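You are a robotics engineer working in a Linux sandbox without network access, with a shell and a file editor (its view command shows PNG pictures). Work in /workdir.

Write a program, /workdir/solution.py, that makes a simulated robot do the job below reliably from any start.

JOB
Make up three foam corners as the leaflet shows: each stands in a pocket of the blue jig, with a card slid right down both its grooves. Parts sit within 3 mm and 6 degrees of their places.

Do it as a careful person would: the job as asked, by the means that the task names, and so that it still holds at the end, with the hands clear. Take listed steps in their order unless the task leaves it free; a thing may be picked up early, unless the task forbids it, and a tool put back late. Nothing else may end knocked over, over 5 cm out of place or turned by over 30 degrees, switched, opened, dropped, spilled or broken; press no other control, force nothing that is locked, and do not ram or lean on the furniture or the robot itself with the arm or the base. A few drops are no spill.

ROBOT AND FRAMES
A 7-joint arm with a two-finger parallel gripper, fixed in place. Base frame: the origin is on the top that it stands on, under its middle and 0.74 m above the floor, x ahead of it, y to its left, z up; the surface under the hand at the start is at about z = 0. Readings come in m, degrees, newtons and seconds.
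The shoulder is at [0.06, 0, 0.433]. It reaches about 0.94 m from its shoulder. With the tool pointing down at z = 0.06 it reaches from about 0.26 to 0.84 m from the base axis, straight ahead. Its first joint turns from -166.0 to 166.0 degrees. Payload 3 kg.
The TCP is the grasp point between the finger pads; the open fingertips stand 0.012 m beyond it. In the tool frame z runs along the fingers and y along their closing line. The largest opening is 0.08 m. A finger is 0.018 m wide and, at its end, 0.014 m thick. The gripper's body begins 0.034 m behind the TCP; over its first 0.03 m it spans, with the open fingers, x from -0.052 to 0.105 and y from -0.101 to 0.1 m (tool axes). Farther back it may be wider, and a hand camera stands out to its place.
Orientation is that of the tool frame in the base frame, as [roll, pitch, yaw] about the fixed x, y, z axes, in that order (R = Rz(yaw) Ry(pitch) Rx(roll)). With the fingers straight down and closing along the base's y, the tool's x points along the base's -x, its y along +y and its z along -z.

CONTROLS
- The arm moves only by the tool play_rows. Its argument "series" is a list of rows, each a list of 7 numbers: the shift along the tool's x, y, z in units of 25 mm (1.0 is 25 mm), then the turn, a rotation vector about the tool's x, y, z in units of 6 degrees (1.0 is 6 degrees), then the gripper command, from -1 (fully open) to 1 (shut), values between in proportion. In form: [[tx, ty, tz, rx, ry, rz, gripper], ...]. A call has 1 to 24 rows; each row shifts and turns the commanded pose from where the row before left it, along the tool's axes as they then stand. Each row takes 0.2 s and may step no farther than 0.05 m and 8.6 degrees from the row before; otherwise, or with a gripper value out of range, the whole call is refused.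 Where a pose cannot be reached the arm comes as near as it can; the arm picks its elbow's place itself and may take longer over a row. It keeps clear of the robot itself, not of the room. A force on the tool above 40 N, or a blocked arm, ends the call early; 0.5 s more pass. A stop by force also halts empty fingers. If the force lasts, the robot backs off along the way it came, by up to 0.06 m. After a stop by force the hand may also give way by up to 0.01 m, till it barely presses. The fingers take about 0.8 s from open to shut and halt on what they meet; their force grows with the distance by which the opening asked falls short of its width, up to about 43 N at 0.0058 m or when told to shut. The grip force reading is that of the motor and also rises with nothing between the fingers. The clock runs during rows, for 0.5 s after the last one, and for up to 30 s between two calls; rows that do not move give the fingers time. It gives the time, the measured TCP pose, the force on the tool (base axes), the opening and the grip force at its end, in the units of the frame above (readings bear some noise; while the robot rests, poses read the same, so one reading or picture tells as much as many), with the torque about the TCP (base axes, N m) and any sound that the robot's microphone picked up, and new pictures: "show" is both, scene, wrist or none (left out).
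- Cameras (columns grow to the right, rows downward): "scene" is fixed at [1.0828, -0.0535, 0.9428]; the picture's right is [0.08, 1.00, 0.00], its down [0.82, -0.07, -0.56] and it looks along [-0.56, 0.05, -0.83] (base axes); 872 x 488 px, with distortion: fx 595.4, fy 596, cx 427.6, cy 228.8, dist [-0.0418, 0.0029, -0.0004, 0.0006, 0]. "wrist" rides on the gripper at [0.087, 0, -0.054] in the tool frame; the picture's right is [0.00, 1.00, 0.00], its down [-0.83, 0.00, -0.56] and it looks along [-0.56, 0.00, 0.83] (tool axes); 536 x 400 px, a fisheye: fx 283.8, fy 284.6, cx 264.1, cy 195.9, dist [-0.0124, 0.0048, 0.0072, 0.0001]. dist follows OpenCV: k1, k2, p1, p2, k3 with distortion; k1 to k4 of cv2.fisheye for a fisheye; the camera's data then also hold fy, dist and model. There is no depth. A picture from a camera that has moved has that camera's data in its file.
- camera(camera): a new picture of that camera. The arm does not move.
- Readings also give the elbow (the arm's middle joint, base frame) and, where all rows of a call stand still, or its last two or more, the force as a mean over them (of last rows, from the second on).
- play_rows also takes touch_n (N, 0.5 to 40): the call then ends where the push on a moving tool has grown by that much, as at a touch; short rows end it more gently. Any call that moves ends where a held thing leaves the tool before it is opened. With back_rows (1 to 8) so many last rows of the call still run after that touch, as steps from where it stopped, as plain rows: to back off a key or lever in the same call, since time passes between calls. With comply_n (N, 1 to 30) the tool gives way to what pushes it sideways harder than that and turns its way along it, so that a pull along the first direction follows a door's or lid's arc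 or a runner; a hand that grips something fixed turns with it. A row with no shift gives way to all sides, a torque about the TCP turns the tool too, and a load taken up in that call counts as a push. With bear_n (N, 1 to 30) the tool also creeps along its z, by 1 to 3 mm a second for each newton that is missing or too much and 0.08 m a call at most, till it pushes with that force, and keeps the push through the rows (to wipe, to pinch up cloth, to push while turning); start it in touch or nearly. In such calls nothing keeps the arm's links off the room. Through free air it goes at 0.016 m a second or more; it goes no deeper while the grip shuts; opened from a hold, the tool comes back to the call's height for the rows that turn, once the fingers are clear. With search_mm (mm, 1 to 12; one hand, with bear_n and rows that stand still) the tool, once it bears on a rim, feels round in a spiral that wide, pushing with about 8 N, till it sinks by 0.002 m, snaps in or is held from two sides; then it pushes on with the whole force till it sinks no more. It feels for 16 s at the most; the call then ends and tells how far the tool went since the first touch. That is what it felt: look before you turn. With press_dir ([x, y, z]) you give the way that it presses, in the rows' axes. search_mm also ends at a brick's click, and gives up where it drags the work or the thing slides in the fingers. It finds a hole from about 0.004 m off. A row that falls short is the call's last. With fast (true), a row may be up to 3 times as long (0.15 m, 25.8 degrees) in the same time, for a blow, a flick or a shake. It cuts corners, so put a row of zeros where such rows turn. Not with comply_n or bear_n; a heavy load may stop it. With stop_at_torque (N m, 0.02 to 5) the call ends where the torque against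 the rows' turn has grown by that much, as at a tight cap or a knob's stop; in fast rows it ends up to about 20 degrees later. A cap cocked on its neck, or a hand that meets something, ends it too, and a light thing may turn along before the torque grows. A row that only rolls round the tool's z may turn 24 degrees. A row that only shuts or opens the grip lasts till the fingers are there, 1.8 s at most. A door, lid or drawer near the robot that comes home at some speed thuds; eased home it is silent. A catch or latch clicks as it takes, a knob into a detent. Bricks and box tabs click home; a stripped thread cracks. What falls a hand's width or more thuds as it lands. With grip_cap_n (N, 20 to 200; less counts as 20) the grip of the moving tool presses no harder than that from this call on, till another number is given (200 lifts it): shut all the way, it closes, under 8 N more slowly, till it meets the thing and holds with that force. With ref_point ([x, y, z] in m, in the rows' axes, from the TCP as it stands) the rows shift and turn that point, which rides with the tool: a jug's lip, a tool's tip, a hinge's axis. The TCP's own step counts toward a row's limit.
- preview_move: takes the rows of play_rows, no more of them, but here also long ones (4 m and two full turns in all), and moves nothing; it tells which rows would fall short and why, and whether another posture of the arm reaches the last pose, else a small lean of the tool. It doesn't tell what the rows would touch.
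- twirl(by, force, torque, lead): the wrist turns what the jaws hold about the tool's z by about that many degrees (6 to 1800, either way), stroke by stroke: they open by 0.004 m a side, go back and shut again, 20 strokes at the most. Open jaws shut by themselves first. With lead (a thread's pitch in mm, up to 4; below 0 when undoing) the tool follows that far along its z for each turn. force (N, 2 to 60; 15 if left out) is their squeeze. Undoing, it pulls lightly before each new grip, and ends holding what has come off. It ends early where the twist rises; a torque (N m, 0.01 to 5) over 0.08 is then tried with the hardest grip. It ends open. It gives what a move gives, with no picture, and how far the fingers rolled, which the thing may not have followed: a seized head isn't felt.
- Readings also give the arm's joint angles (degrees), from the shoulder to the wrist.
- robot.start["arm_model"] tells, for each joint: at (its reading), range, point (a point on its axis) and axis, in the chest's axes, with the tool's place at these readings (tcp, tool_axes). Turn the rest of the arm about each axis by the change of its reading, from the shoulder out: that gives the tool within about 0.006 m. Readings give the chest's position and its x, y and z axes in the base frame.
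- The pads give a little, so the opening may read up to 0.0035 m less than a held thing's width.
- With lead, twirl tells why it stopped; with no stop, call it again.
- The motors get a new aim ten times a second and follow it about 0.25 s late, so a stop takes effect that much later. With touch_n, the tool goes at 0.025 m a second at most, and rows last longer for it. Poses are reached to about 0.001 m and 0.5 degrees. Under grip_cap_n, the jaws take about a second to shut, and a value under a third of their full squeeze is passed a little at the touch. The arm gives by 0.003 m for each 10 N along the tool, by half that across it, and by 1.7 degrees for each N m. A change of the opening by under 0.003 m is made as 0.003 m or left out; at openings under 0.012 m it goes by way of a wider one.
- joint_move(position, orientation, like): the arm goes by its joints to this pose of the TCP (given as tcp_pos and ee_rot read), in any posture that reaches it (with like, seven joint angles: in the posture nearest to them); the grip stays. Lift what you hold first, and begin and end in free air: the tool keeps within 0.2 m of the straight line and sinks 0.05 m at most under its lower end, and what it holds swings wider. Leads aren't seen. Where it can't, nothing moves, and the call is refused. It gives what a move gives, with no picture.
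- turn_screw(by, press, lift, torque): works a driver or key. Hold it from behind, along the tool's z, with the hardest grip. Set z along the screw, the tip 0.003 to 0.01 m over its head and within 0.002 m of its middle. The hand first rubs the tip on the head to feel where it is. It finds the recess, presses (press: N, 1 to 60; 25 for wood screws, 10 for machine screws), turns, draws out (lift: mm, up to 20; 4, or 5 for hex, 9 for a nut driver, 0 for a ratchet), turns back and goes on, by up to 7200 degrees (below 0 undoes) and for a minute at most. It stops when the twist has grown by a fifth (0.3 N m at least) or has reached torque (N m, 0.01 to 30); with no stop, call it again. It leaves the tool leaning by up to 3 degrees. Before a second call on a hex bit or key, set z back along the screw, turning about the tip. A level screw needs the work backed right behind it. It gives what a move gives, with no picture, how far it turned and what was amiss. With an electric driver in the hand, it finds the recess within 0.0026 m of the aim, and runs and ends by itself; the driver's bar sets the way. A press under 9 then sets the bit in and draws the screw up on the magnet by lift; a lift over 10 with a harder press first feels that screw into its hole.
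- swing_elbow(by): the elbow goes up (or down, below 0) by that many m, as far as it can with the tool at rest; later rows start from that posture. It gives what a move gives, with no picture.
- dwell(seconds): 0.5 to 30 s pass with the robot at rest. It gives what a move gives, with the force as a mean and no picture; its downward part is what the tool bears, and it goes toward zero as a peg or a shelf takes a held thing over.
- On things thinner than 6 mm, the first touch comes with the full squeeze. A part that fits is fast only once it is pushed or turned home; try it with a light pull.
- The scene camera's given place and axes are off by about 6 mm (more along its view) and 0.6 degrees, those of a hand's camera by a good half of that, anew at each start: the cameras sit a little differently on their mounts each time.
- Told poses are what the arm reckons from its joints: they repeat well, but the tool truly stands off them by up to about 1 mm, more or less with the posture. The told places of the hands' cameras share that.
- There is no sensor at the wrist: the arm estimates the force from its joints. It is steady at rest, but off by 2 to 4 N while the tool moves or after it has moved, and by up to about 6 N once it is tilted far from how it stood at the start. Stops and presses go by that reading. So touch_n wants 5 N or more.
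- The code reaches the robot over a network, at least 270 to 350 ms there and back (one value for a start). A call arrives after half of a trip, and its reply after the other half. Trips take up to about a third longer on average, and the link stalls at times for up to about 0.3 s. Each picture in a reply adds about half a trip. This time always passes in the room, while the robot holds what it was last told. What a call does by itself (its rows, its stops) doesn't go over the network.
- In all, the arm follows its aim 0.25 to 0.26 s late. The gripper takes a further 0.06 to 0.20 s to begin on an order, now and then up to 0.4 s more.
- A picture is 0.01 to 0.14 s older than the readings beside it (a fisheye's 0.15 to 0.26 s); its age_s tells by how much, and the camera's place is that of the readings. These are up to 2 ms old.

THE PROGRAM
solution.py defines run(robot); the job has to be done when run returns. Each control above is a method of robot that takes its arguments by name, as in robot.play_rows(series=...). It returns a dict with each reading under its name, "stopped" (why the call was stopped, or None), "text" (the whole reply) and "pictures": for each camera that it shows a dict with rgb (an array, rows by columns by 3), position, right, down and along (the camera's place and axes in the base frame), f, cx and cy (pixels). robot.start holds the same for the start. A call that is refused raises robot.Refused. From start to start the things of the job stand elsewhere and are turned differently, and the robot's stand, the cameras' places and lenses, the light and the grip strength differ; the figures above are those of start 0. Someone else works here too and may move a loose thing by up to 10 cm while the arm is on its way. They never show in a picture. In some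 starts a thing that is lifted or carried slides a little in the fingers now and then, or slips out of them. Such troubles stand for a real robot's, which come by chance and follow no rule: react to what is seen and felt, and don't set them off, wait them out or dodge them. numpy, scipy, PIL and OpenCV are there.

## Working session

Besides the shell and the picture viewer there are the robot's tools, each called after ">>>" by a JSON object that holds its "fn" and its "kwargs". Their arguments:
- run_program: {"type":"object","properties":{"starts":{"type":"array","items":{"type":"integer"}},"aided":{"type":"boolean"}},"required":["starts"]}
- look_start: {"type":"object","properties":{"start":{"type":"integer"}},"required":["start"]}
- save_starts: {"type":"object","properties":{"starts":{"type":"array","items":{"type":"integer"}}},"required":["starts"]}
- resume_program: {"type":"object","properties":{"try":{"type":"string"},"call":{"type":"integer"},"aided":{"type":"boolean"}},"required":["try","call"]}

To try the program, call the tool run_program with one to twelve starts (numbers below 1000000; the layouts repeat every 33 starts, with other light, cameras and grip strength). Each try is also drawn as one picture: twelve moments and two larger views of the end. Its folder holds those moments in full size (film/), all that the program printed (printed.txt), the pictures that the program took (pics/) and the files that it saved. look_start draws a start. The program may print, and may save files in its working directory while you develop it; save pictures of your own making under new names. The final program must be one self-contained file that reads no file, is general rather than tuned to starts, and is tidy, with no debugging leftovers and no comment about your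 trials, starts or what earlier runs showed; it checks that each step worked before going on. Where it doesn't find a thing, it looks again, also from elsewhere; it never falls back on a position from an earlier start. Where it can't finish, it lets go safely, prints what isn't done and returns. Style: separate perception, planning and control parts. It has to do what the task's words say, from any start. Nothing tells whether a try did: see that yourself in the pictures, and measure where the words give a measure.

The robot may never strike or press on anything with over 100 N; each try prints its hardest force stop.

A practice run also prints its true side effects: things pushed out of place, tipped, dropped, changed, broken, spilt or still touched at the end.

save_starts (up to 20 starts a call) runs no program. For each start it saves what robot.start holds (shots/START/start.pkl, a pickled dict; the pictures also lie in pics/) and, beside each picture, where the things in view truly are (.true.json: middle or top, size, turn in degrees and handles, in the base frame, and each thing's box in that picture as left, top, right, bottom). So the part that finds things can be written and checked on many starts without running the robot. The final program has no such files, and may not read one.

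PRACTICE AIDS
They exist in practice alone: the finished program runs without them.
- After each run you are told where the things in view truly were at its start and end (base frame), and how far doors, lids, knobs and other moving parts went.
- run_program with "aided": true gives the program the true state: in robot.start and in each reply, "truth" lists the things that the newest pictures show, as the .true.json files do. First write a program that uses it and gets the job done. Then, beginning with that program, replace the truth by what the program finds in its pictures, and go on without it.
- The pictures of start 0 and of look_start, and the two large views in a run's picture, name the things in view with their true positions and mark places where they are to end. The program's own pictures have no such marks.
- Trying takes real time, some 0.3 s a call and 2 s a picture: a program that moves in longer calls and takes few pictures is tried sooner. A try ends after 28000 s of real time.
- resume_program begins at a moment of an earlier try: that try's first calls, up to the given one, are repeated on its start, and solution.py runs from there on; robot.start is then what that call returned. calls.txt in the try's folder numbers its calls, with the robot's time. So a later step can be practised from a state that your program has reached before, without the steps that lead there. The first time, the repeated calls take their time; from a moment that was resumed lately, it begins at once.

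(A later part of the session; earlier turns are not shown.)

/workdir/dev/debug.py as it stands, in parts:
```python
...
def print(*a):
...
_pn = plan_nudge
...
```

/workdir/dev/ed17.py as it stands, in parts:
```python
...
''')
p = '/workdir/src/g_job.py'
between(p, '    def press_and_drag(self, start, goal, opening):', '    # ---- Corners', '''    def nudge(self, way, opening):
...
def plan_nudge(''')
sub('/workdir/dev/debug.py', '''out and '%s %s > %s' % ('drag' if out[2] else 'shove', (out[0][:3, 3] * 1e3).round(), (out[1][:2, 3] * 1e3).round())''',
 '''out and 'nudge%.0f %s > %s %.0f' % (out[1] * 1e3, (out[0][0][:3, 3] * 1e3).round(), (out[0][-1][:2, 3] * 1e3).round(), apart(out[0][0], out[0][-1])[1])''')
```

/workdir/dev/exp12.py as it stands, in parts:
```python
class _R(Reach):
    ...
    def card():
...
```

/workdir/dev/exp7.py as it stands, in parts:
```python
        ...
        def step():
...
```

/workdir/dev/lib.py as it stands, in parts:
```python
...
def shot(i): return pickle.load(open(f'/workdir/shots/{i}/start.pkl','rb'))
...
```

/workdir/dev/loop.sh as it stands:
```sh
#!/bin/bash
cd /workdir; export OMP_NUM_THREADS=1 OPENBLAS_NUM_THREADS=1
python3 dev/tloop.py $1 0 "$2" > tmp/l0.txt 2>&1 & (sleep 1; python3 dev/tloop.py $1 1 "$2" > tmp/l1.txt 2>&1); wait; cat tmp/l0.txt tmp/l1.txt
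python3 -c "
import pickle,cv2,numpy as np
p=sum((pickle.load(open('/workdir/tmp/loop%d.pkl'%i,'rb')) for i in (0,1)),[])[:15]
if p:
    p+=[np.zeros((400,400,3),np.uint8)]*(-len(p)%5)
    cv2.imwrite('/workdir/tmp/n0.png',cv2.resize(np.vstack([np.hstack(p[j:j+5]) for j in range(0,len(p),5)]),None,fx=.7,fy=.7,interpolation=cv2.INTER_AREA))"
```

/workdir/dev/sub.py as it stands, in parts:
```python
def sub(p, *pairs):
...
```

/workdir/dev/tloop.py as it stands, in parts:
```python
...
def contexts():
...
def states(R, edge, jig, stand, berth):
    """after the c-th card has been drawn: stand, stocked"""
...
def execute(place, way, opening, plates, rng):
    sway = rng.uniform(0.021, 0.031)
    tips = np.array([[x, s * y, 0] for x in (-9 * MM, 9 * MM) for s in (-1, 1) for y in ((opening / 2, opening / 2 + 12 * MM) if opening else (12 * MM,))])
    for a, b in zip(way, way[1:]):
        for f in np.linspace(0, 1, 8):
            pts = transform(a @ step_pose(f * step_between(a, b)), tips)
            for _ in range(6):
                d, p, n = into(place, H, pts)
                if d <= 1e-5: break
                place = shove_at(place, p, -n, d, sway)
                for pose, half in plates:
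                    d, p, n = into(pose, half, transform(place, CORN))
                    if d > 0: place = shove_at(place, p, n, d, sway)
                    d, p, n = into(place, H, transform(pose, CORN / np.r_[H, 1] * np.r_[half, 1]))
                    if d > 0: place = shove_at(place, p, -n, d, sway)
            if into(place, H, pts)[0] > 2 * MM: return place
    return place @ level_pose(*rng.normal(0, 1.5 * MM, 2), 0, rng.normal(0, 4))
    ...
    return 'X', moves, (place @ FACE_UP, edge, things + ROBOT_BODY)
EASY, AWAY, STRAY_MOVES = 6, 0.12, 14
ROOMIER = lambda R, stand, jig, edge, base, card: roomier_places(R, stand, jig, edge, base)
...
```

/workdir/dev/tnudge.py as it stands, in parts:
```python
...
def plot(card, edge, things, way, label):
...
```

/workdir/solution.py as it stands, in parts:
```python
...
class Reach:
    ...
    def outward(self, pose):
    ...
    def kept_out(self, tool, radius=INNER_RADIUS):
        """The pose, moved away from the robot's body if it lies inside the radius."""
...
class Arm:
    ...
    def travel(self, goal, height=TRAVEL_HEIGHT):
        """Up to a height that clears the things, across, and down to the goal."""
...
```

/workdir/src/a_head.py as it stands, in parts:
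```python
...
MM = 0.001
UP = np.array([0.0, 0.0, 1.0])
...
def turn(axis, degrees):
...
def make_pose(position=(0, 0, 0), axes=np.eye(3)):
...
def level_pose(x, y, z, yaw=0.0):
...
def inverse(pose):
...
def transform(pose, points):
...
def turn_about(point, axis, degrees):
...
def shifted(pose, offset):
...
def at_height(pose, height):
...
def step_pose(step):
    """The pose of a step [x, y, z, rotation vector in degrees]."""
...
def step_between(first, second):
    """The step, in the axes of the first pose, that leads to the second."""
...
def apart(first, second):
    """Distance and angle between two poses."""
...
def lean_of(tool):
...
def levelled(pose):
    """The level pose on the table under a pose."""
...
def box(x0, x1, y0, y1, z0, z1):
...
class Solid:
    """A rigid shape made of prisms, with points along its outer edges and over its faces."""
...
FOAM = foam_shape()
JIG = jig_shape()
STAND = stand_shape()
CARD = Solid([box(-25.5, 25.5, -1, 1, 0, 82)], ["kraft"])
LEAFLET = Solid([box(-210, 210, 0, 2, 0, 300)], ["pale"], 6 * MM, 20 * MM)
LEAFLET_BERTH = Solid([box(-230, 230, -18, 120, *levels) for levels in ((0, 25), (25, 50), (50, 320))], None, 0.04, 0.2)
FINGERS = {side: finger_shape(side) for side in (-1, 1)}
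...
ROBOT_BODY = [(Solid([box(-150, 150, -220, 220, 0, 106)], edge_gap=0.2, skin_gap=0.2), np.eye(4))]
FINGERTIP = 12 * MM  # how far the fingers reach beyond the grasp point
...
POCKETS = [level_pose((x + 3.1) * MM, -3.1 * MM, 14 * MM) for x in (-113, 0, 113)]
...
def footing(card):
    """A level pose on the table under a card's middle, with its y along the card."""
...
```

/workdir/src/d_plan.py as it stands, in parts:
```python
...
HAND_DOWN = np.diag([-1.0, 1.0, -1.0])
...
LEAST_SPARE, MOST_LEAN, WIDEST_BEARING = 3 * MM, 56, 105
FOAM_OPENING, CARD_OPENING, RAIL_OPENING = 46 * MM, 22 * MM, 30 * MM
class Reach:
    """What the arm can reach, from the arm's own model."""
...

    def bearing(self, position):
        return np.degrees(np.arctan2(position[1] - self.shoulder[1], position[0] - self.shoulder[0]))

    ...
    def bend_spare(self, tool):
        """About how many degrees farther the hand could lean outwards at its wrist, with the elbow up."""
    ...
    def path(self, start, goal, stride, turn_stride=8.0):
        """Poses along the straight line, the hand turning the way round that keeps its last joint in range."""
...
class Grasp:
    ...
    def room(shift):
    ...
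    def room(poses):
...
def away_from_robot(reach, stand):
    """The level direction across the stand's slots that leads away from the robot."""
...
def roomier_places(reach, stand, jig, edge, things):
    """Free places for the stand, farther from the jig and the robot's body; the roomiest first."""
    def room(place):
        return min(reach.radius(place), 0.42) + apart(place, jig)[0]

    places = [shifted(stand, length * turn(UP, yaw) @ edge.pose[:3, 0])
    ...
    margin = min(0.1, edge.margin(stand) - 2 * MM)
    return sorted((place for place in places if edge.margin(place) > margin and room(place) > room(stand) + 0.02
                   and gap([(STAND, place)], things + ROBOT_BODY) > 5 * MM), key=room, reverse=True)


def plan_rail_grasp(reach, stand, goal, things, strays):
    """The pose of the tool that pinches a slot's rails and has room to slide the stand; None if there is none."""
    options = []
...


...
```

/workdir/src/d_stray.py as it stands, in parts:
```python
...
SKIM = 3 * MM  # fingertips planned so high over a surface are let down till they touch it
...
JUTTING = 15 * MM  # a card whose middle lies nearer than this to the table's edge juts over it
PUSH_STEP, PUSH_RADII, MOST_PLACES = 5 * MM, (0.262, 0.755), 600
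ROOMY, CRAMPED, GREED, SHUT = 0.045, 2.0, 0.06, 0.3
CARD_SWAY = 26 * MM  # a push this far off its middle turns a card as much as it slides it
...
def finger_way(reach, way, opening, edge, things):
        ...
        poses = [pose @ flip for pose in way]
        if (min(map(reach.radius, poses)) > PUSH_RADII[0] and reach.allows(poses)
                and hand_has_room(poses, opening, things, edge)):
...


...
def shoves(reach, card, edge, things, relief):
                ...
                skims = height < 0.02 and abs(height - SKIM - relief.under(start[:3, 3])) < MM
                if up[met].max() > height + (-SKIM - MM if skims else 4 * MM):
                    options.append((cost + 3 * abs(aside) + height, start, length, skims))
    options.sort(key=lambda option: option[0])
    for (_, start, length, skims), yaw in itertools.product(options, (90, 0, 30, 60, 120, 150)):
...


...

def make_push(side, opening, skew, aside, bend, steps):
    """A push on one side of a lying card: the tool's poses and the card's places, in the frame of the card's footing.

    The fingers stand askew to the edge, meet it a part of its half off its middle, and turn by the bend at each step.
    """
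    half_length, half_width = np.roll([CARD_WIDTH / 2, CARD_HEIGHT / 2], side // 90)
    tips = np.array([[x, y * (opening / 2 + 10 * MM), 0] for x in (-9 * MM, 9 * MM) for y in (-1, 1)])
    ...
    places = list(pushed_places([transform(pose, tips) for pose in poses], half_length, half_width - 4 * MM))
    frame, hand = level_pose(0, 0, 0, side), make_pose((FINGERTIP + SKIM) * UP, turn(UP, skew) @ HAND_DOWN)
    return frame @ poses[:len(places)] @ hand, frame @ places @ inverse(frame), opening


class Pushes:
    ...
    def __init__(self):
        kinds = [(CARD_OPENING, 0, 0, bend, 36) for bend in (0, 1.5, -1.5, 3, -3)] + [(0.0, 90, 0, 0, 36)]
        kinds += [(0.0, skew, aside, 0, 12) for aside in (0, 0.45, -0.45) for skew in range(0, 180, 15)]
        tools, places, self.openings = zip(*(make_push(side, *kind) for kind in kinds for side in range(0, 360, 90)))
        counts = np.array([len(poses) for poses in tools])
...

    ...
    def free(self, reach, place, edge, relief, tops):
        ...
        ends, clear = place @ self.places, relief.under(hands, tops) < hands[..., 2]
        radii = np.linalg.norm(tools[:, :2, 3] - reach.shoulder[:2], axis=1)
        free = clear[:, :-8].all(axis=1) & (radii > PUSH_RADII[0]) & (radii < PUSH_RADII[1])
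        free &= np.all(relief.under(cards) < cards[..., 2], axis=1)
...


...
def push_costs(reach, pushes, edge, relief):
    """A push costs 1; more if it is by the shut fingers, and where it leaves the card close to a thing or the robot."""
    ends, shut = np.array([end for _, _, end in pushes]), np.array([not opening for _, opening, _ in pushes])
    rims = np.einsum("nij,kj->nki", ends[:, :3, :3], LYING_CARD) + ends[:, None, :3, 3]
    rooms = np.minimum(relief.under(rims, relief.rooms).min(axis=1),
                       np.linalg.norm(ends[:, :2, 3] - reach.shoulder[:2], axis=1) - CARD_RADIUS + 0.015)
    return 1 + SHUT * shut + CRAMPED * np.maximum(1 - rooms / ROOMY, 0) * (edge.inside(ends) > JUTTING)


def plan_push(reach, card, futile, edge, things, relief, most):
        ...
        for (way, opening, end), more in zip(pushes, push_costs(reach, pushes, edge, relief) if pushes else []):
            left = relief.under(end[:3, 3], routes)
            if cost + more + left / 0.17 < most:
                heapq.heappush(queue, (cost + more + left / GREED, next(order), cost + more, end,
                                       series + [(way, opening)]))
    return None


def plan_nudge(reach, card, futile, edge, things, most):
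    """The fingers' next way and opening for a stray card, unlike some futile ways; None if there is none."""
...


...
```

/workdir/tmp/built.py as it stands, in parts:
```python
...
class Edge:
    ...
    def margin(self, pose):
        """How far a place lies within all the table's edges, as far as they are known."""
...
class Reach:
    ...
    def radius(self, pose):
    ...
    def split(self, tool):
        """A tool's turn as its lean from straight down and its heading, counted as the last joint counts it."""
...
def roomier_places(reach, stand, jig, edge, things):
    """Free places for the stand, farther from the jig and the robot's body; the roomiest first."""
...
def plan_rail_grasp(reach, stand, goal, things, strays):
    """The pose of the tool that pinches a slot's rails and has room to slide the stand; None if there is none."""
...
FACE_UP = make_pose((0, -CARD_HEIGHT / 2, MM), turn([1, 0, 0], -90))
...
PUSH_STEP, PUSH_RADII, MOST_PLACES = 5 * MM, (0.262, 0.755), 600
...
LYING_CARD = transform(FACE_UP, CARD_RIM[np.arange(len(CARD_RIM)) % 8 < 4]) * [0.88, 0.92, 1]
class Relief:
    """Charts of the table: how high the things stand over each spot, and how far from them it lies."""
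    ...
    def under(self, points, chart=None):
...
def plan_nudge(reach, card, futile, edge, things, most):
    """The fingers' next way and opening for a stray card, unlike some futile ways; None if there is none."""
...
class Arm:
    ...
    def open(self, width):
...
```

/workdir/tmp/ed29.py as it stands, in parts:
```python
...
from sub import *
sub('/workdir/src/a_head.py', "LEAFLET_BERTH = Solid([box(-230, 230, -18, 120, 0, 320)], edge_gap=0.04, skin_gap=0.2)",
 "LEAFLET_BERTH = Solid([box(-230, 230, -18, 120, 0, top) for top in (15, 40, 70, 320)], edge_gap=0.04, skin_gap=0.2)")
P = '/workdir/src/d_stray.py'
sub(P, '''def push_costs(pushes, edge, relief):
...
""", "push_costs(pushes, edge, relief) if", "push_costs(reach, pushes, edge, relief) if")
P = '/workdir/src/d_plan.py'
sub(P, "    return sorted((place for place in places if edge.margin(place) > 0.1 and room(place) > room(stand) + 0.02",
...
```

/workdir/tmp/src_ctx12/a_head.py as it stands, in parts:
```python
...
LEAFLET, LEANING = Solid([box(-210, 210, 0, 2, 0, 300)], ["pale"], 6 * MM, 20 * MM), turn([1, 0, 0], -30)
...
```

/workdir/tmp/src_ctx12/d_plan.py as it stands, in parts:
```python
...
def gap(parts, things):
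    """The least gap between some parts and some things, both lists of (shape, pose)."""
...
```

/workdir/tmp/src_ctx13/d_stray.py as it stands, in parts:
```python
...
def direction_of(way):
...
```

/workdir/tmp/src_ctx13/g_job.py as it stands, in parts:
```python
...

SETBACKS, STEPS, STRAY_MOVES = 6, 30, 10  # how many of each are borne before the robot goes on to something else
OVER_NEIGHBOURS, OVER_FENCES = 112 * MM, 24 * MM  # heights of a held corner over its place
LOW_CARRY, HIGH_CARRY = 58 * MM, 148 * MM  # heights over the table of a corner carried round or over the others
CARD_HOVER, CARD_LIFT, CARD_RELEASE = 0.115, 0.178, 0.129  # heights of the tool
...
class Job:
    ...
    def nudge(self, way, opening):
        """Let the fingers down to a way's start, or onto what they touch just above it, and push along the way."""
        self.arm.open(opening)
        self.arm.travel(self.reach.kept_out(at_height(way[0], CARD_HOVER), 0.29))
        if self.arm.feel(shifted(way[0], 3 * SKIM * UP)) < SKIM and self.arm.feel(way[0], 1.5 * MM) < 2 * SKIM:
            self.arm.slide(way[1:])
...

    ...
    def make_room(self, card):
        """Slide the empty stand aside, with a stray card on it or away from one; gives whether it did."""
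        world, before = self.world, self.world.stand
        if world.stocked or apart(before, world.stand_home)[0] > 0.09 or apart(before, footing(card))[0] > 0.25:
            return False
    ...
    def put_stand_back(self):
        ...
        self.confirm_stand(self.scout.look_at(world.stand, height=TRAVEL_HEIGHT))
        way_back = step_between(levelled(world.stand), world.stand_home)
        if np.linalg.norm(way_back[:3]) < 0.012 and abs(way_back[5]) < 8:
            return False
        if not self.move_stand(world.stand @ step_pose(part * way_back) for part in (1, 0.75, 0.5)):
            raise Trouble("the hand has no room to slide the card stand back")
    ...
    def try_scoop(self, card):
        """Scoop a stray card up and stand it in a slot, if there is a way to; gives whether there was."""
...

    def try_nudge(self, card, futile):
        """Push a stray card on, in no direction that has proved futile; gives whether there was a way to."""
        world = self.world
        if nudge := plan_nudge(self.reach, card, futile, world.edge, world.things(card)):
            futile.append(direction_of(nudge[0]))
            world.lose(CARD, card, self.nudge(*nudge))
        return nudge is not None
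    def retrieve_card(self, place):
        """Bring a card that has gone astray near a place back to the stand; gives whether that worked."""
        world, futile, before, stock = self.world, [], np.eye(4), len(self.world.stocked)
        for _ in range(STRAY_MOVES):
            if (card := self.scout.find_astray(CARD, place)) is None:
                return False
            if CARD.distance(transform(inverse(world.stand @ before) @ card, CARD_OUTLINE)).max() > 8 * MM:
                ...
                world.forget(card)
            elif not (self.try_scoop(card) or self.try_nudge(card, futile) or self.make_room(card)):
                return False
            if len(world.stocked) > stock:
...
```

View /workdir/tmp/n0.png

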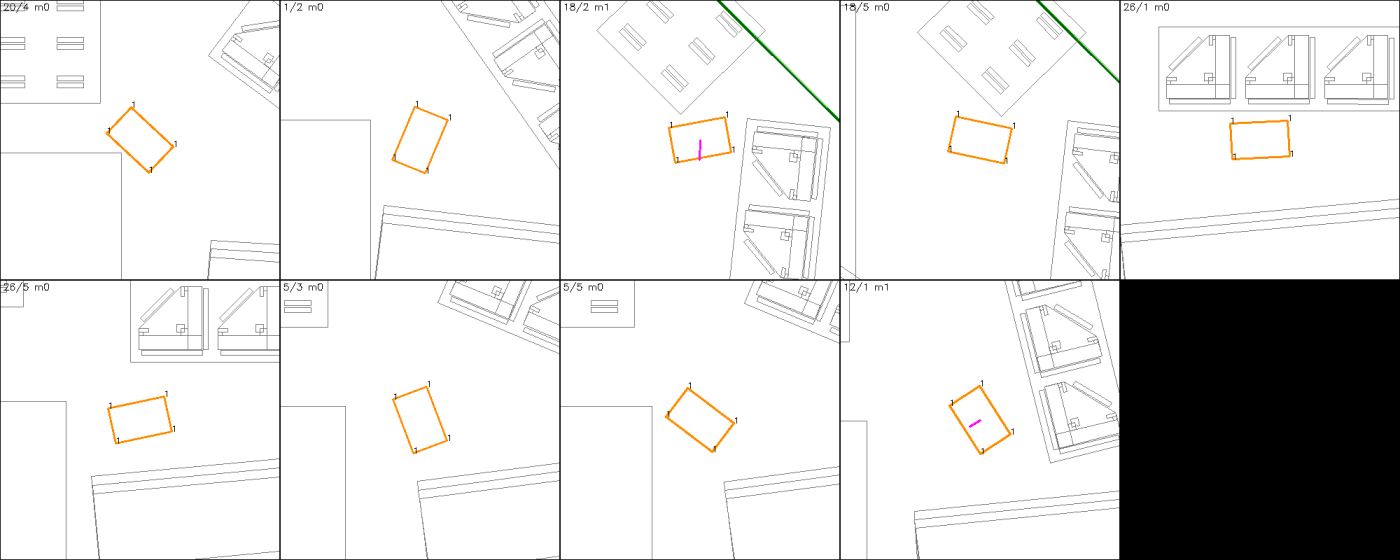

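```bash
cd /workdir; cat > dev/tcase.py <<'EOF'
exec(open('/workdir/dev/tloop.py').read().split("if __name__ == '__main__':\n    exec")[0])
exec(sys.argv[2] if len(sys.argv) > 2 else '')
want = eval(sys.argv[1]); ims = []
_free = type(_P).free; seen = []
def free(self, reach, place, *a):
    out = _free(self, reach, place, *a); seen.append((place, len(out))); return out
type(_P).free = free
for st, R, edge, jig, home, berth in contexts():
    sts = states(R, edge, jig, home, berth)
    for j in [j for s, j in want if s == st]:
        rng = np.random.default_rng([st, j]); c = j % 6; stand = sts[c][0]
        while True:
            t = rng.uniform(0, .85) ** 1.5
            place = level_pose(*(stand[:2, 3] * (1 - t) + (jig @ POCKETS[c // 2])[:2, 3] * t + rng.normal(0, 0.05, 2)), 0, rng.uniform(0, 180))
            if edge.margin(place) > 0.01 and not Relief([(JIG, jig), (STAND, stand), (STAND, sts[5][0])] + berth).under(transform(place, LYING_CARD / [0.85, 0.9, 1])).any(): break
        base = [(JIG, jig)] + [(FOAM, jig @ p) for p in POCKETS] + berth; stand = sts[5][0]
        goals = roomier_places(R, stand, jig, edge, base); good = [g for g in goals[:8] if plan_rail_grasp(R, stand, g, base, [(CARD, place @ FACE_UP)]) is not None]
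        if good: stand = good[0]
        things = base + [(STAND, stand)]; seen.clear(); n = plan_nudge(R, place @ FACE_UP, [], edge, things, 99)
        print(st, j, 'radius %.3f' % R.radius(place), 'goals', len(goals), len(good), 'margin %.3f' % edge.margin(sts[5][0]), 'expanded', len(seen), 'first options', seen[0][1], n is not None)
        im = plot(place @ FACE_UP, edge, things + ROBOT_BODY, n, '%d/%d' % (st, j))
        for p, k in seen: cv2.circle(im, tuple(np.int32((p[:2, 3] - place[:2, 3]) * [1e3, -1e3] + 200).tolist()), 2, (200, 0, 200), -1)
        cv2.circle(im, tuple(np.int32((R.shoulder[:2] - place[:2, 3]) * [1e3, -1e3] + 200).tolist()), int(PUSH_RADII[0] * 1e3), (255, 180, 0))
        ims.append(im)
ims += [np.zeros_like(ims[0])] * (-len(ims) % 4)
cv2.imwrite('/workdir/tmp/n1.png', np.vstack([np.hstack(ims[j:j + 4]) for j in range(0, len(ims), 4)]))
EOF
python3 dev/tcase.py "[(20,4),(1,2),(18,5),(26,1),(26,5),(5,3),(5,5),(12,1)]"
```

```text
20 4 radius 0.266 goals 7 7 margin 0.125 expanded 7 first options 14 False
26 1 radius 0.402 goals 19 8 margin 0.181 expanded 43 first options 30 False
26 5 radius 0.275 goals 19 8 margin 0.181 expanded 1 first options 3 False
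1 2 radius 0.249 goals 9 8 margin 0.120 expanded 18 first options 38 False
5 3 radius 0.281 goals 17 8 margin 0.167 expanded 30 first options 96 False
5 5 radius 0.256 goals 17 8 margin 0.167 expanded 7 first options 32 False
12 1 radius 0.318 goals 17 8 margin 0.167 expanded 501 first options 182 True
18 5 radius 0.269 goals 5 5 margin 0.068 expanded 25 first options 192 True
```

View /workdir/tmp/n1.png

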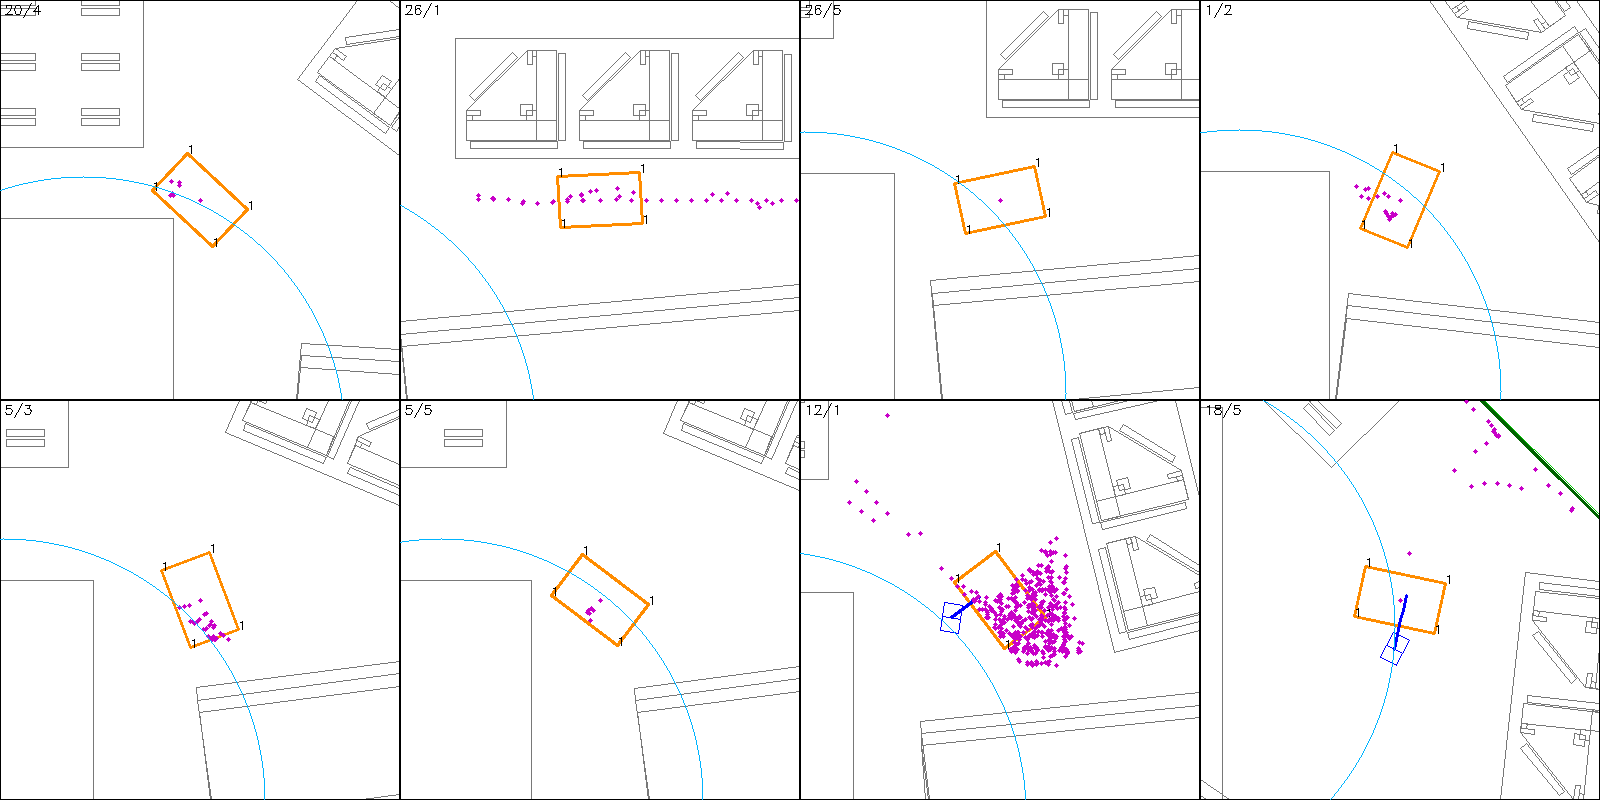

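```bash
cd /workdir; cat > tmp/ed30.py <<'EOF'
import sys; sys.path.insert(0, '/workdir/dev')
from sub import *
P = '/workdir/src/d_stray.py'
sub(P, "def make_push(side, opening, skew, aside, bend, steps):", "def make_push(side, opening, skew, aside, bend, lean, steps):",
"""    The fingers stand askew to the edge, meet it a part of its half off its middle, and turn by the bend at each step.
""", """    The fingers stand askew to the edge, meet it a part of its half off its middle, and turn by the bend at each step.
    The hand leans forward, over the card.
""",
"""    frame, hand = level_pose(0, 0, 0, side), make_pose((FINGERTIP + SKIM) * UP, turn(UP, skew) @ HAND_DOWN)
""", """    hand = turn_about(lead + SKIM * UP, [0, 1, 0], lean) @ level_pose(0, 0, FINGERTIP + SKIM, skew) @ make_pose(axes=HAND_DOWN)
    frame = level_pose(0, 0, 0, side)
""",
"""        kinds = [(CARD_OPENING, 0, 0, bend, 36) for bend in (0, 1.5, -1.5, 3, -3)] + [(0.0, 90, 0, 0, 36)]
        kinds += [(0.0, skew, aside, 0, 12) for aside in (0, 0.45, -0.45) for skew in range(0, 180, 15)]
""", """        kinds = [(CARD_OPENING, 0, 0, bend, lean, 36) for lean in (0, 15) for bend in (0, 1.5, -1.5, 3, -3)]
        kinds += [(0.0, 90, 0, 0, 0, 36)] + [(0.0, skew, aside, 0, lean, 12) for lean in (0, 15)
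                                             for aside in (0, 0.45, -0.45) for skew in range(0, 180, 15 + lean)]
""",
"        radii = np.linalg.norm(tools[:, :2, 3] - reach.shoulder[:2], axis=1)\n        free = clear", "        radii = reach.wrist_radius(tools)\n        free = clear",
"        if (min(map(reach.radius, poses)) > PUSH_RADII[0] and", "        if (min(map(reach.wrist_radius, poses)) > PUSH_RADII[0] and",
"""    ends, shut = np.array([end for _, _, end in pushes]), np.array([not opening for _, opening, _ in pushes])
""", """    ends = np.array([end for _, _, end in pushes])
    kinds = np.array([1 + SHUT * (not opening) + LEANING * (way[0, 2, 2] > -0.99) for way, opening, _ in pushes])
""", "    return 1 + SHUT * shut + CRAMPED", "    return kinds + CRAMPED",
"ROOMY, CRAMPED, GREED, SHUT = 0.045, 2.0, 0.06, 0.3", "ROOMY, CRAMPED, GREED, SHUT, LEANING = 0.045, 2.0, 0.06, 0.3, 0.3",
"(0.262, 0.755), 600", "(0.262, 0.755), 1200")
sub('/workdir/src/d_plan.py', "    def bearing(self, position):", """    def wrist_radius(self, tools):
        wrists = tools[..., :2, 3] - self.hand_length * tools[..., :2, 2]
        return np.linalg.norm(wrists - self.shoulder[:2], axis=-1)

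    def bearing(self, position):""")
sub('/workdir/dev/tloop.py', "EASY, AWAY, STRAY_MOVES = 6, 0.12, 14", "EASY, AWAY, STRAY_MOVES = 6, 0.2, 14",
 "pts = transform(a @ step_pose(f * step_between(a, b)), tips)", "pts = transform(a @ step_pose(f * step_between(a, b)), tips + [0, 0, FINGERTIP]); pts = pts[pts[:, 2] < pts[:, 2].min() + 1.3 * MM]")
EOF
python3 tmp/ed30.py; cat > tmp/t.py <<'EOF'
exec(open('/workdir/dev/lib.py').read())
R = Reach(shot(20)); print(R.hand_length, R.wrist_offset)
for r in (.2, .22, .24, .262, .29):
    print(r, [round(R.bend_spare(level_pose(.06 + r, 0, z) @ make_pose(axes=turn([0, 1, 0], l) @ HAND_DOWN)), 1) for z in (.015, .115) for l in (0, 15)])
EOF
python3 tmp/t.py; python3 dev/tcase.py "[(20,4),(1,2),(18,5),(26,1),(26,5),(5,3),(5,5),(12,1)]"
```

```text
0.20704695999999997 0.08794575802594694
0.2 [np.float64(-7.3), np.float64(21.0), np.float64(11.9), np.float64(40.4)]
0.22 [np.float64(-3.0), np.float64(24.5), np.float64(15.6), np.float64(42.8)]
0.24 [np.float64(1.0), np.float64(27.9), np.float64(18.9), np.float64(45.1)]
0.262 [np.float64(5.1), np.float64(31.4), np.float64(22.1), np.float64(47.5)]
0.29 [np.float64(10.0), np.float64(35.6), np.float64(25.9), np.float64(50.4)]
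20 4 radius 0.266 goals 7 7 margin 0.125 expanded 7 first options 15 False
26 1 radius 0.402 goals 19 8 margin 0.181 expanded 48 first options 36 False
26 5 radius 0.275 goals 19 8 margin 0.181 expanded 1 first options 3 False
1 2 radius 0.249 goals 9 8 margin 0.120 expanded 18 first options 38 False
5 3 radius 0.281 goals 17 8 margin 0.167 expanded 59 first options 125 True
5 5 radius 0.256 goals 17 8 margin 0.167 expanded 94 first options 33 True
12 1 radius 0.318 goals 17 8 margin 0.167 expanded 54 first options 299 True
18 5 radius 0.269 goals 5 5 margin 0.068 expanded 11 first options 351 True
```

```bash
cd /workdir; cat > tmp/ed31.py <<'EOF'
import sys; sys.path.insert(0, '/workdir/dev')
from sub import *
P = '/workdir/src/g_job.py'
sub(P, '''    def try_nudge(self, card, futile):
        """Push a stray card on, in no direction that has proved futile; gives whether there was a way to."""
        world = self.world
        if nudge := plan_nudge(self.reach, card, futile, world.edge, world.things(card)):
            futile.append(direction_of(nudge[0]))
''', '''    def try_nudge(self, card, futile, most=np.inf):
        """Push a stray card on, in no direction that has proved futile; gives whether there was a way to."""
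        world = self.world
        if nudge := plan_nudge(self.reach, card, futile, world.edge, world.things(card), most):
            futile.append(nudge[0])
''', '''        """Bring a card that has gone astray near a place back to the stand; gives whether that worked."""
''', '''        """Bring a card that has gone astray near a place back to the stand; gives whether that worked.

        One that is hard to push anywhere is left till the stand is empty and can be slid aside.
        """
''', """            elif not (self.try_scoop(card) or self.try_nudge(card, futile) or self.make_room(card)):
""", """            elif not (self.try_scoop(card) or self.try_nudge(card, futile, EASY_PUSHES) or self.make_room(card)
                      or (not world.stocked and self.try_nudge(card, futile))):
""", "SETBACKS, STEPS, STRAY_MOVES = 6, 30, 10  # how many of each are borne before the robot goes on to something else\n",
"SETBACKS, STEPS, STRAY_MOVES = 6, 30, 14  # how many of each are borne before the robot goes on to something else\nEASY_PUSHES = 6  # the most that a series of pushes may cost while the stand is in the way\n",
"apart(before, world.stand_home)[0] > 0.09 or apart(before, footing(card))[0] > 0.25:", "apart(before, world.stand_home)[0] > 0.2 or apart(before, footing(card))[0] > 0.3:",
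"""        way_back = step_between(levelled(world.stand), world.stand_home)
        if np.linalg.norm(way_back[:3]) < 0.012 and abs(way_back[5]) < 8:
            return False
""", """        distance, angle = apart(levelled(world.stand), world.stand_home)
        if distance < 0.012 and angle < 8:
            return False
        way_back = step_between(levelled(world.stand), plan_stand_return(self.reach, world.stand, world.stand_home))
""")
P = '/workdir/src/d_plan.py'
sub(P, "def plan_rail_grasp(", '''def plan_stand_return(reach, stand, home):
    """Where to slide the stand on its way home: from far to the side, first to the line on which it was drawn out."""
    away = away_from_robot(reach, home)
    drawn_out = shifted(home, away * ((stand - home)[:3, 3] @ away))
    return drawn_out if min(apart(drawn_out, home)[0], apart(drawn_out, stand)[0]) > 0.05 else home


def plan_rail_grasp(''',
"""    return sorted((place for place in places if edge.margin(place) > margin and room(place) > room(stand) + 0.02
                   and gap([(STAND, place)], things + ROBOT_BODY) > 5 * MM), key=room, reverse=True)""",
"""    return sorted((place for place in places if edge.margin(place) > margin and room(place) > room(stand) + 0.02
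                   and abs(reach.bearing(place[:3, 3])) < WIDEST_BEARING - 8
                   and gap([(STAND, place)], things + ROBOT_BODY) > 5 * MM), key=room, reverse=True)""")
EOF
python3 tmp/ed31.py; sed -n '/^def away_from_robot/,/^def /p' src/d_plan.py; grep -n "plan_nudge\|direction_of" dev/*.py | head; (dev/loop.sh 12 > tmp/loop.txt 2>&1 &) ; sleep 560; cat tmp/l0.txt tmp/l1.txt
```

```text
def away_from_robot(reach, stand):
    """The level direction across the stand's slots that leads away from the robot."""
    across = stand[:3, 1] * [1, 1, 0]
    return across * np.sign(across @ (stand[:3, 3] - reach.shoulder))


def plan_card_order(reach, stand, slots, jig, strays):
dev/debug.py:94:_pn = plan_nudge
dev/debug.py:95:def plan_nudge(reach, card, futile, edge, things):
dev/ed17.py:137:def plan_nudge(reach, card, futile, edge, things):
dev/ed17.py:192:            nudge = plan_nudge(self.reach, card, futile, world.edge, world.things(card)) if len(futile) < 3 else None
dev/ed17.py:199:            if not (nudge := plan_nudge(self.reach, card, futile, world.edge, world.things(card))):
dev/ed17.py:201:            futile.append(direction_of(nudge[0]))
dev/ed17.py:205:sub(p, '''all(unit((way[-1] - way[1])[:3, 3]) @ other < 0.9''', '''all(direction_of(way) @ other < 0.9''',
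dev/ed17.py:206:'''def plan_nudge(''', '''def direction_of(way):
dev/ed17.py:210:def plan_nudge(''')
dev/ed18.py:58:between(p, 'def plan_nudge(', 'HINGE, HOOK, SADDLE_OPENING', '''def plan_nudge(reach, card, futile, edge, things):
8 241333331352; 20 5462X3544541; 1 42X354233233; 9 434211X33193; 18 322223233134; 14 644456446344; 26 3XX52X2XXXX1; 
```

```bash
cd /workdir; sed -n 90,102p dev/debug.py; cat dev/inject.py; sleep 420; cat tmp/l0.txt tmp/l1.txt
```

```text
        for v in views[-3:]: _keep(v, solid, card, merit)
        _c = transform(card, solid.middle) * 1e3; _e = min([np.linalg.norm(_c - o[0]) for o in odd], default=-1)
        print('Done', 'card' if solid is CARD else 'foam', 'v%d/%d %.2f' % (len(views), views[-1].index, merit), _c.round(), 't%.0f n%.0f' % (tilt_of(card), np.degrees(np.arccos(abs(card[2, 1])))), '' if 0 <= _e < 4 else odd)
    return card, merit
_pn = plan_nudge
def plan_nudge(reach, card, futile, edge, things):
    t = _tm.time(); out = _pn(reach, card, futile, edge, things)
    _LOG[-1]['plan'] = (card, list(futile), dict(edge.__dict__), [(_NAMES.get(id(s)), p) for s, p in things])
    print('Done', out and 'nudge%.0f %s > %s %.0f' % (out[1] * 1e3, (out[0][0][:3, 3] * 1e3).round(), (out[0][-1][:2, 3] * 1e3).round(), apart(out[0][0], out[0][-1])[1]), '%.0fs' % (_tm.time() - t)); return out
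_sc0 = Job.scoop_card
def _scoop(s, card, way, held):
    if abs(held[2, 2]) < .3: print('Done SIDE')
    print('Done scoop lean %.0f slant %.0f' % (lean_of(way[-1]), angle_between(held[:3, 2], -UP))); return _sc0(s, card, way, held)


# ---- fault injection: let go of what is carried
import zlib as _zl
_INJ = dict(kind='card', which=(1, 3, 5), rows=(1, 34))
class _Faulty:
    def __init__(s, r):
        s.r = r; s.start = r.start; s.Refused = r.Refused; s.count = 0; s.left = None
        s.rng = np.random.default_rng(_zl.crc32(r.start['pictures']['scene']['rgb'].tobytes()))
    def __getattr__(s, name): return getattr(s.r, name)
    def arm_(s):
        s.count += 1
        if s.count in _INJ['which']: s.left = int(s.rng.integers(*_INJ['rows']))
    def play_rows(s, series, **kw):
        if s.left is not None and series[0][6] < 0.99: s.left = None
        if s.left is None or 'show' in kw or 'touch_n' in kw: return s.r.play_rows(series=series, **kw)
        if s.left >= len(series): s.left -= len(series); return s.r.play_rows(series=series, **kw)
        k = s.left; s.left = None
        g = 0.75 if _INJ['kind'] == 'card' else -0.4
        rows = [list(r) for r in series[:k]] + [list(r[:6]) + [g] for r in series[k:k + 3]]
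        rows = rows[:21] + [[0] * 6 + [g]] * 3
        s.r.play_rows(series=rows, **kw)
        rep = dict(s.r.play_rows(series=[[0] * 6 + [1.0]] * 2)); rep['stopped'] = 'the held thing left the tool (injected)'
        return rep
_F = [None]
_draw = Job.draw_card
def _draw2(s, slot):
    if _INJ['kind'] == 'card' and not _F[0].retrying: _F[0].arm_()
    _F[0].retrying = False
    _draw(s, slot)
Job.draw_card = _draw2
_rs = Job.restock
def _restock(s):
    n = len(s.world.stocked); _rs(s); _F[0].retrying = len(s.world.stocked) > n
    print('Done restock', _F[0].retrying)
Job.restock = _restock
_gc = Job.grip_corner
def _gc2(s, *a):
    out = _gc(s, *a)
    if _INJ['kind'] == 'foam': _F[0].arm_()
    return out
Job.grip_corner = _gc2
_run2 = run
def run(robot):
    _F[0] = _Faulty(robot); _F[0].retrying = False; _run2(_F[0])
8 241333331352; 20 5462X3544541; 1 42X354233233; 9 434211X33193; 18 322223233134; 105 221243213633; 
fail 3 of 72 mean moves 3.1 631s
14 644456446344; 26 3XX52X2XXXX1; 5 453614443434; 12 3423402X1351; 22 323757673533; 109 31122244512X; 
fail 9 of 72 mean moves 3.5 835s
```

View /workdir/tmp/n0.png

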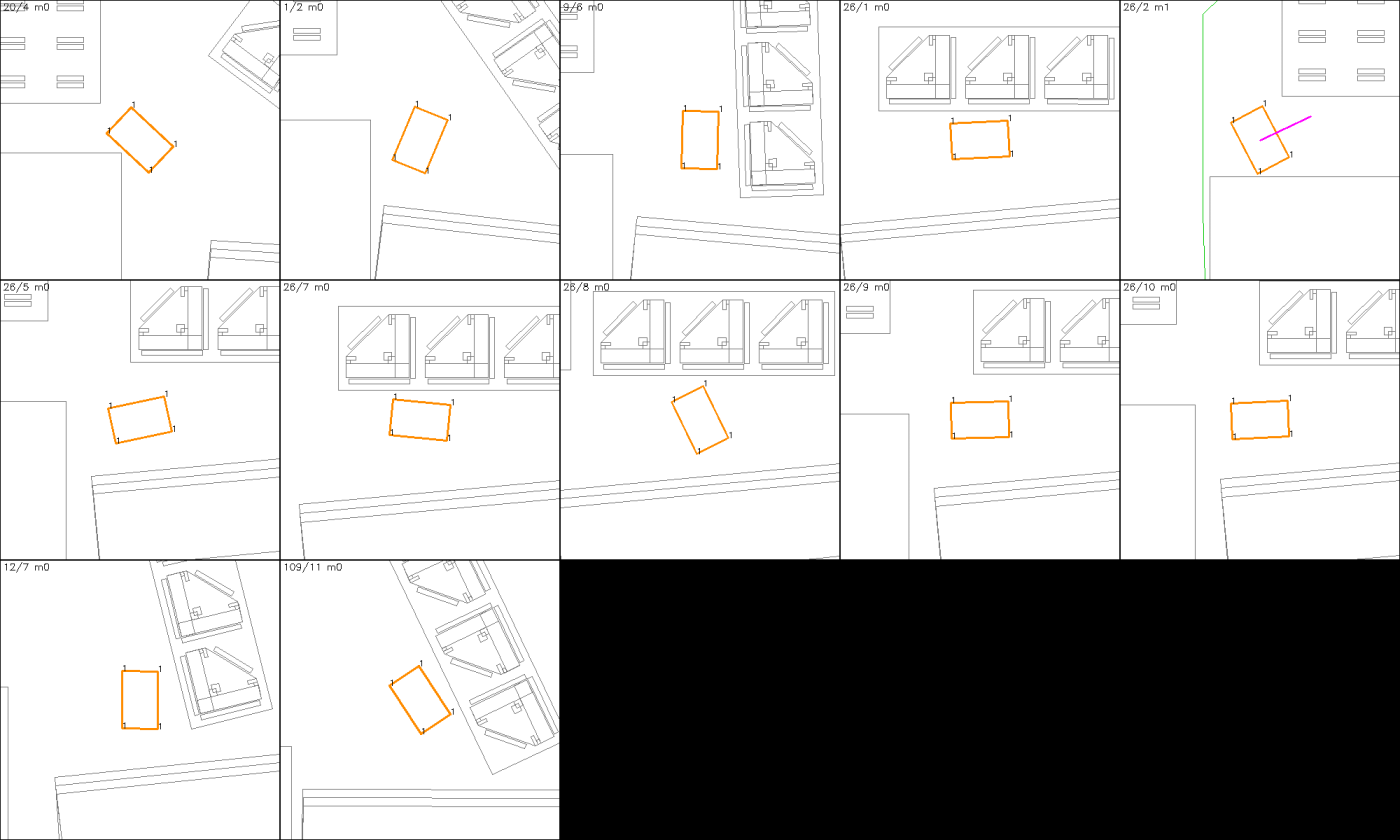

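```bash
cd /workdir; cat > tmp/ed32.py <<'EOF'
import sys; sys.path.insert(0, '/workdir/dev')
from sub import *
P = '/workdir/src/d_stray.py'
sub('/workdir/src/a_head.py', "LEAFLET_BERTH = Solid([box(-230, 230, -18, 120, *levels) for levels in ((0, 25), (25, 50), (50, 320))], None, 0.04, 0.2)",
 "LEAFLET_BERTH = Solid([box(-230, 230, -18, 120, *levels) for levels in itertools.pairwise((0, 25, 50, 70, 320))],\n                      edge_gap=0.04, skin_gap=0.2)")
sub(P, "ROOMY, CRAMPED, GREED, SHUT, LEANING = 0.045, 2.0, 0.06, 0.3, 0.3\n", "ROOMY = 45 * MM  # with this much room round a card the hand can push it almost any way\n",
"""    hand = turn_about(lead + SKIM * UP, [0, 1, 0], lean) @ level_pose(0, 0, FINGERTIP + SKIM, skew) @ make_pose(axes=HAND_DOWN)
    frame = level_pose(0, 0, 0, side)
    return frame @ poses[:len(places)] @ hand, frame @ places @ inverse(frame), opening
""", """    frame, hand = level_pose(0, 0, 0, side), make_pose((FINGERTIP + SKIM) * UP, turn(UP, skew) @ HAND_DOWN)
    leaning = turn_about(lead + SKIM * UP, [0, 1, 0], lean) @ hand
    return frame @ poses[:len(places)] @ leaning, frame @ places @ inverse(frame), opening
""", '''    """A push costs 1; more if it is by the shut fingers, and where it leaves the card close to a thing or the robot."""''',
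'''    """A push costs 1; more by shut or leaning fingers, and where it leaves the card close to a thing or the robot."""''',
"1 + SHUT * (not opening) + LEANING * (way", "1 + 0.3 * (not opening) + 0.3 * (way", "kinds + CRAMPED *", "kinds + 2 *",
"""            left = relief.under(end[:3, 3], routes)
            if cost + more + left / 0.17 < most:
                heapq.heappush(queue, (cost + more + left / GREED, next(order), cost + more, end,
                                       series + [(way, opening)]))
""", """            total, left = cost + more, relief.under(end[:3, 3], routes)
            if total + left / 0.17 < most:
                heapq.heappush(queue, (total + left / 0.06, next(order), total, end, series + [(way, opening)]))
""",
"""                if up[met].max() > height + (-SKIM - MM if skims else 4 * MM):
                    options.append((cost + 3 * abs(aside) + height, start, length, skims))
""", """                overlap = up[met].max() - height + (SKIM if skims else -5 * MM)
                if overlap > -MM:
                    options.append((cost + 3 * abs(aside) + height + 0.15 * (overlap < MM / 2), start, length, skims))
""")
sub('/workdir/src/g_job.py', "        self.arm.travel(self.reach.kept_out(at_height(way[0], CARD_HOVER), 0.29))\n",
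 "        self.arm.travel(self.reach.kept_out(at_height(way[0], CARD_HOVER), PUSH_RADII[0]))\n")
sub('/workdir/dev/debug.py', "def plan_nudge(reach, card, futile, edge, things):", "def plan_nudge(reach, card, futile, edge, things, most):", "_pn(reach, card, futile, edge, things)", "_pn(reach, card, futile, edge, things, most)",
 "'nudge%.0f %s > %s %.0f' % (out[1] * 1e3,", "'nudge%.0f L%.0f %s > %s %.0f' % (out[1] * 1e3, lean_of(out[0][0]),")
EOF
python3 tmp/ed32.py; python3 dev/lint.py; python3 --version; cat dev/build.sh; (cat src/*.py dev/debug.py dev/inject.py; echo "_INJ = dict(kind='card', which=(2,4), rows=(9,15))") > solution.py; python3 -m py_compile solution.py
```

```text
UNUSED ['run']
DUP set()
NODOC ['merits', 'merits', 'line_up', 'line_up']
TIGHT 41 turn(axis, degrees):
TIGHT 308 placed(pose, parts):
TIGHT 364 ramp(values, low, hi
TIGHT 658 Kind:
TIGHT 769 table_outline(view):
2899 lines
Python 3.13.15
#!/bin/bash
cd /workdir
if [ "$1" = final ]; then cat src/*.py > solution.py; else cat src/*.py dev/debug.py > solution.py; fi
python3 -c "import ast;ast.parse(open('/workdir/solution.py').read())" && wc -l solution.py
```

```bash
cd /workdir; python3 - <<'EOF'
import sys; sys.path.insert(0, '/workdir/dev')
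from sub import *
sub('/workdir/src/g_job.py', """        self.arm.open(opening)
        self.arm.travel(self.reach.kept_out(at_height(way[0], CARD_HOVER), PUSH_RADII[0]))
""", """        hover = at_height(way[0], CARD_HOVER)
        self.arm.open(opening)
        self.arm.travel(shifted(hover, max(0.29 - self.reach.wrist_radius(hover), 0) * self.reach.outward(hover)))
""")
EOF
(cat src/*.py dev/debug.py dev/inject.py; echo "_INJ = dict(kind='card', which=(2,4), rows=(9,15))") > solution.py; python3 -m py_compile solution.py; cat dev/ev.sh dev/tr.sh
```

```text
#!/bin/bash
# ev.sh run : condensed events
for d in /workdir/runs/$(printf %03d $1)_start*; do echo "== ${d##*_}"; grep -v -E "restock|left the tool \(inj" $d/printed.txt | sed 's/Done //; s/  */ /g; s/\. / /g; s/\.\]/]/g; s/\[ /[/g' | cut -c1-90 | awk '/(card|foam) v/{printf "%s  ", $0; next}{print}'; done
#!/bin/bash
# tr.sh run_start from_call to_call
f=/workdir/runs/$(printf %03d ${1%_*})_start${1#*_}/trace.txt
awk -v a=$2 -v b=$3 '/^[0-9]+ /{n=$1} n>=a && n<=b' $f | grep -v -E "picture<|preview_move" | sed -E 's/grooved foam corner/foam/; s/<insist//; s/<run//; s/  +/ /g' | cut -c1-${4:-190}
```

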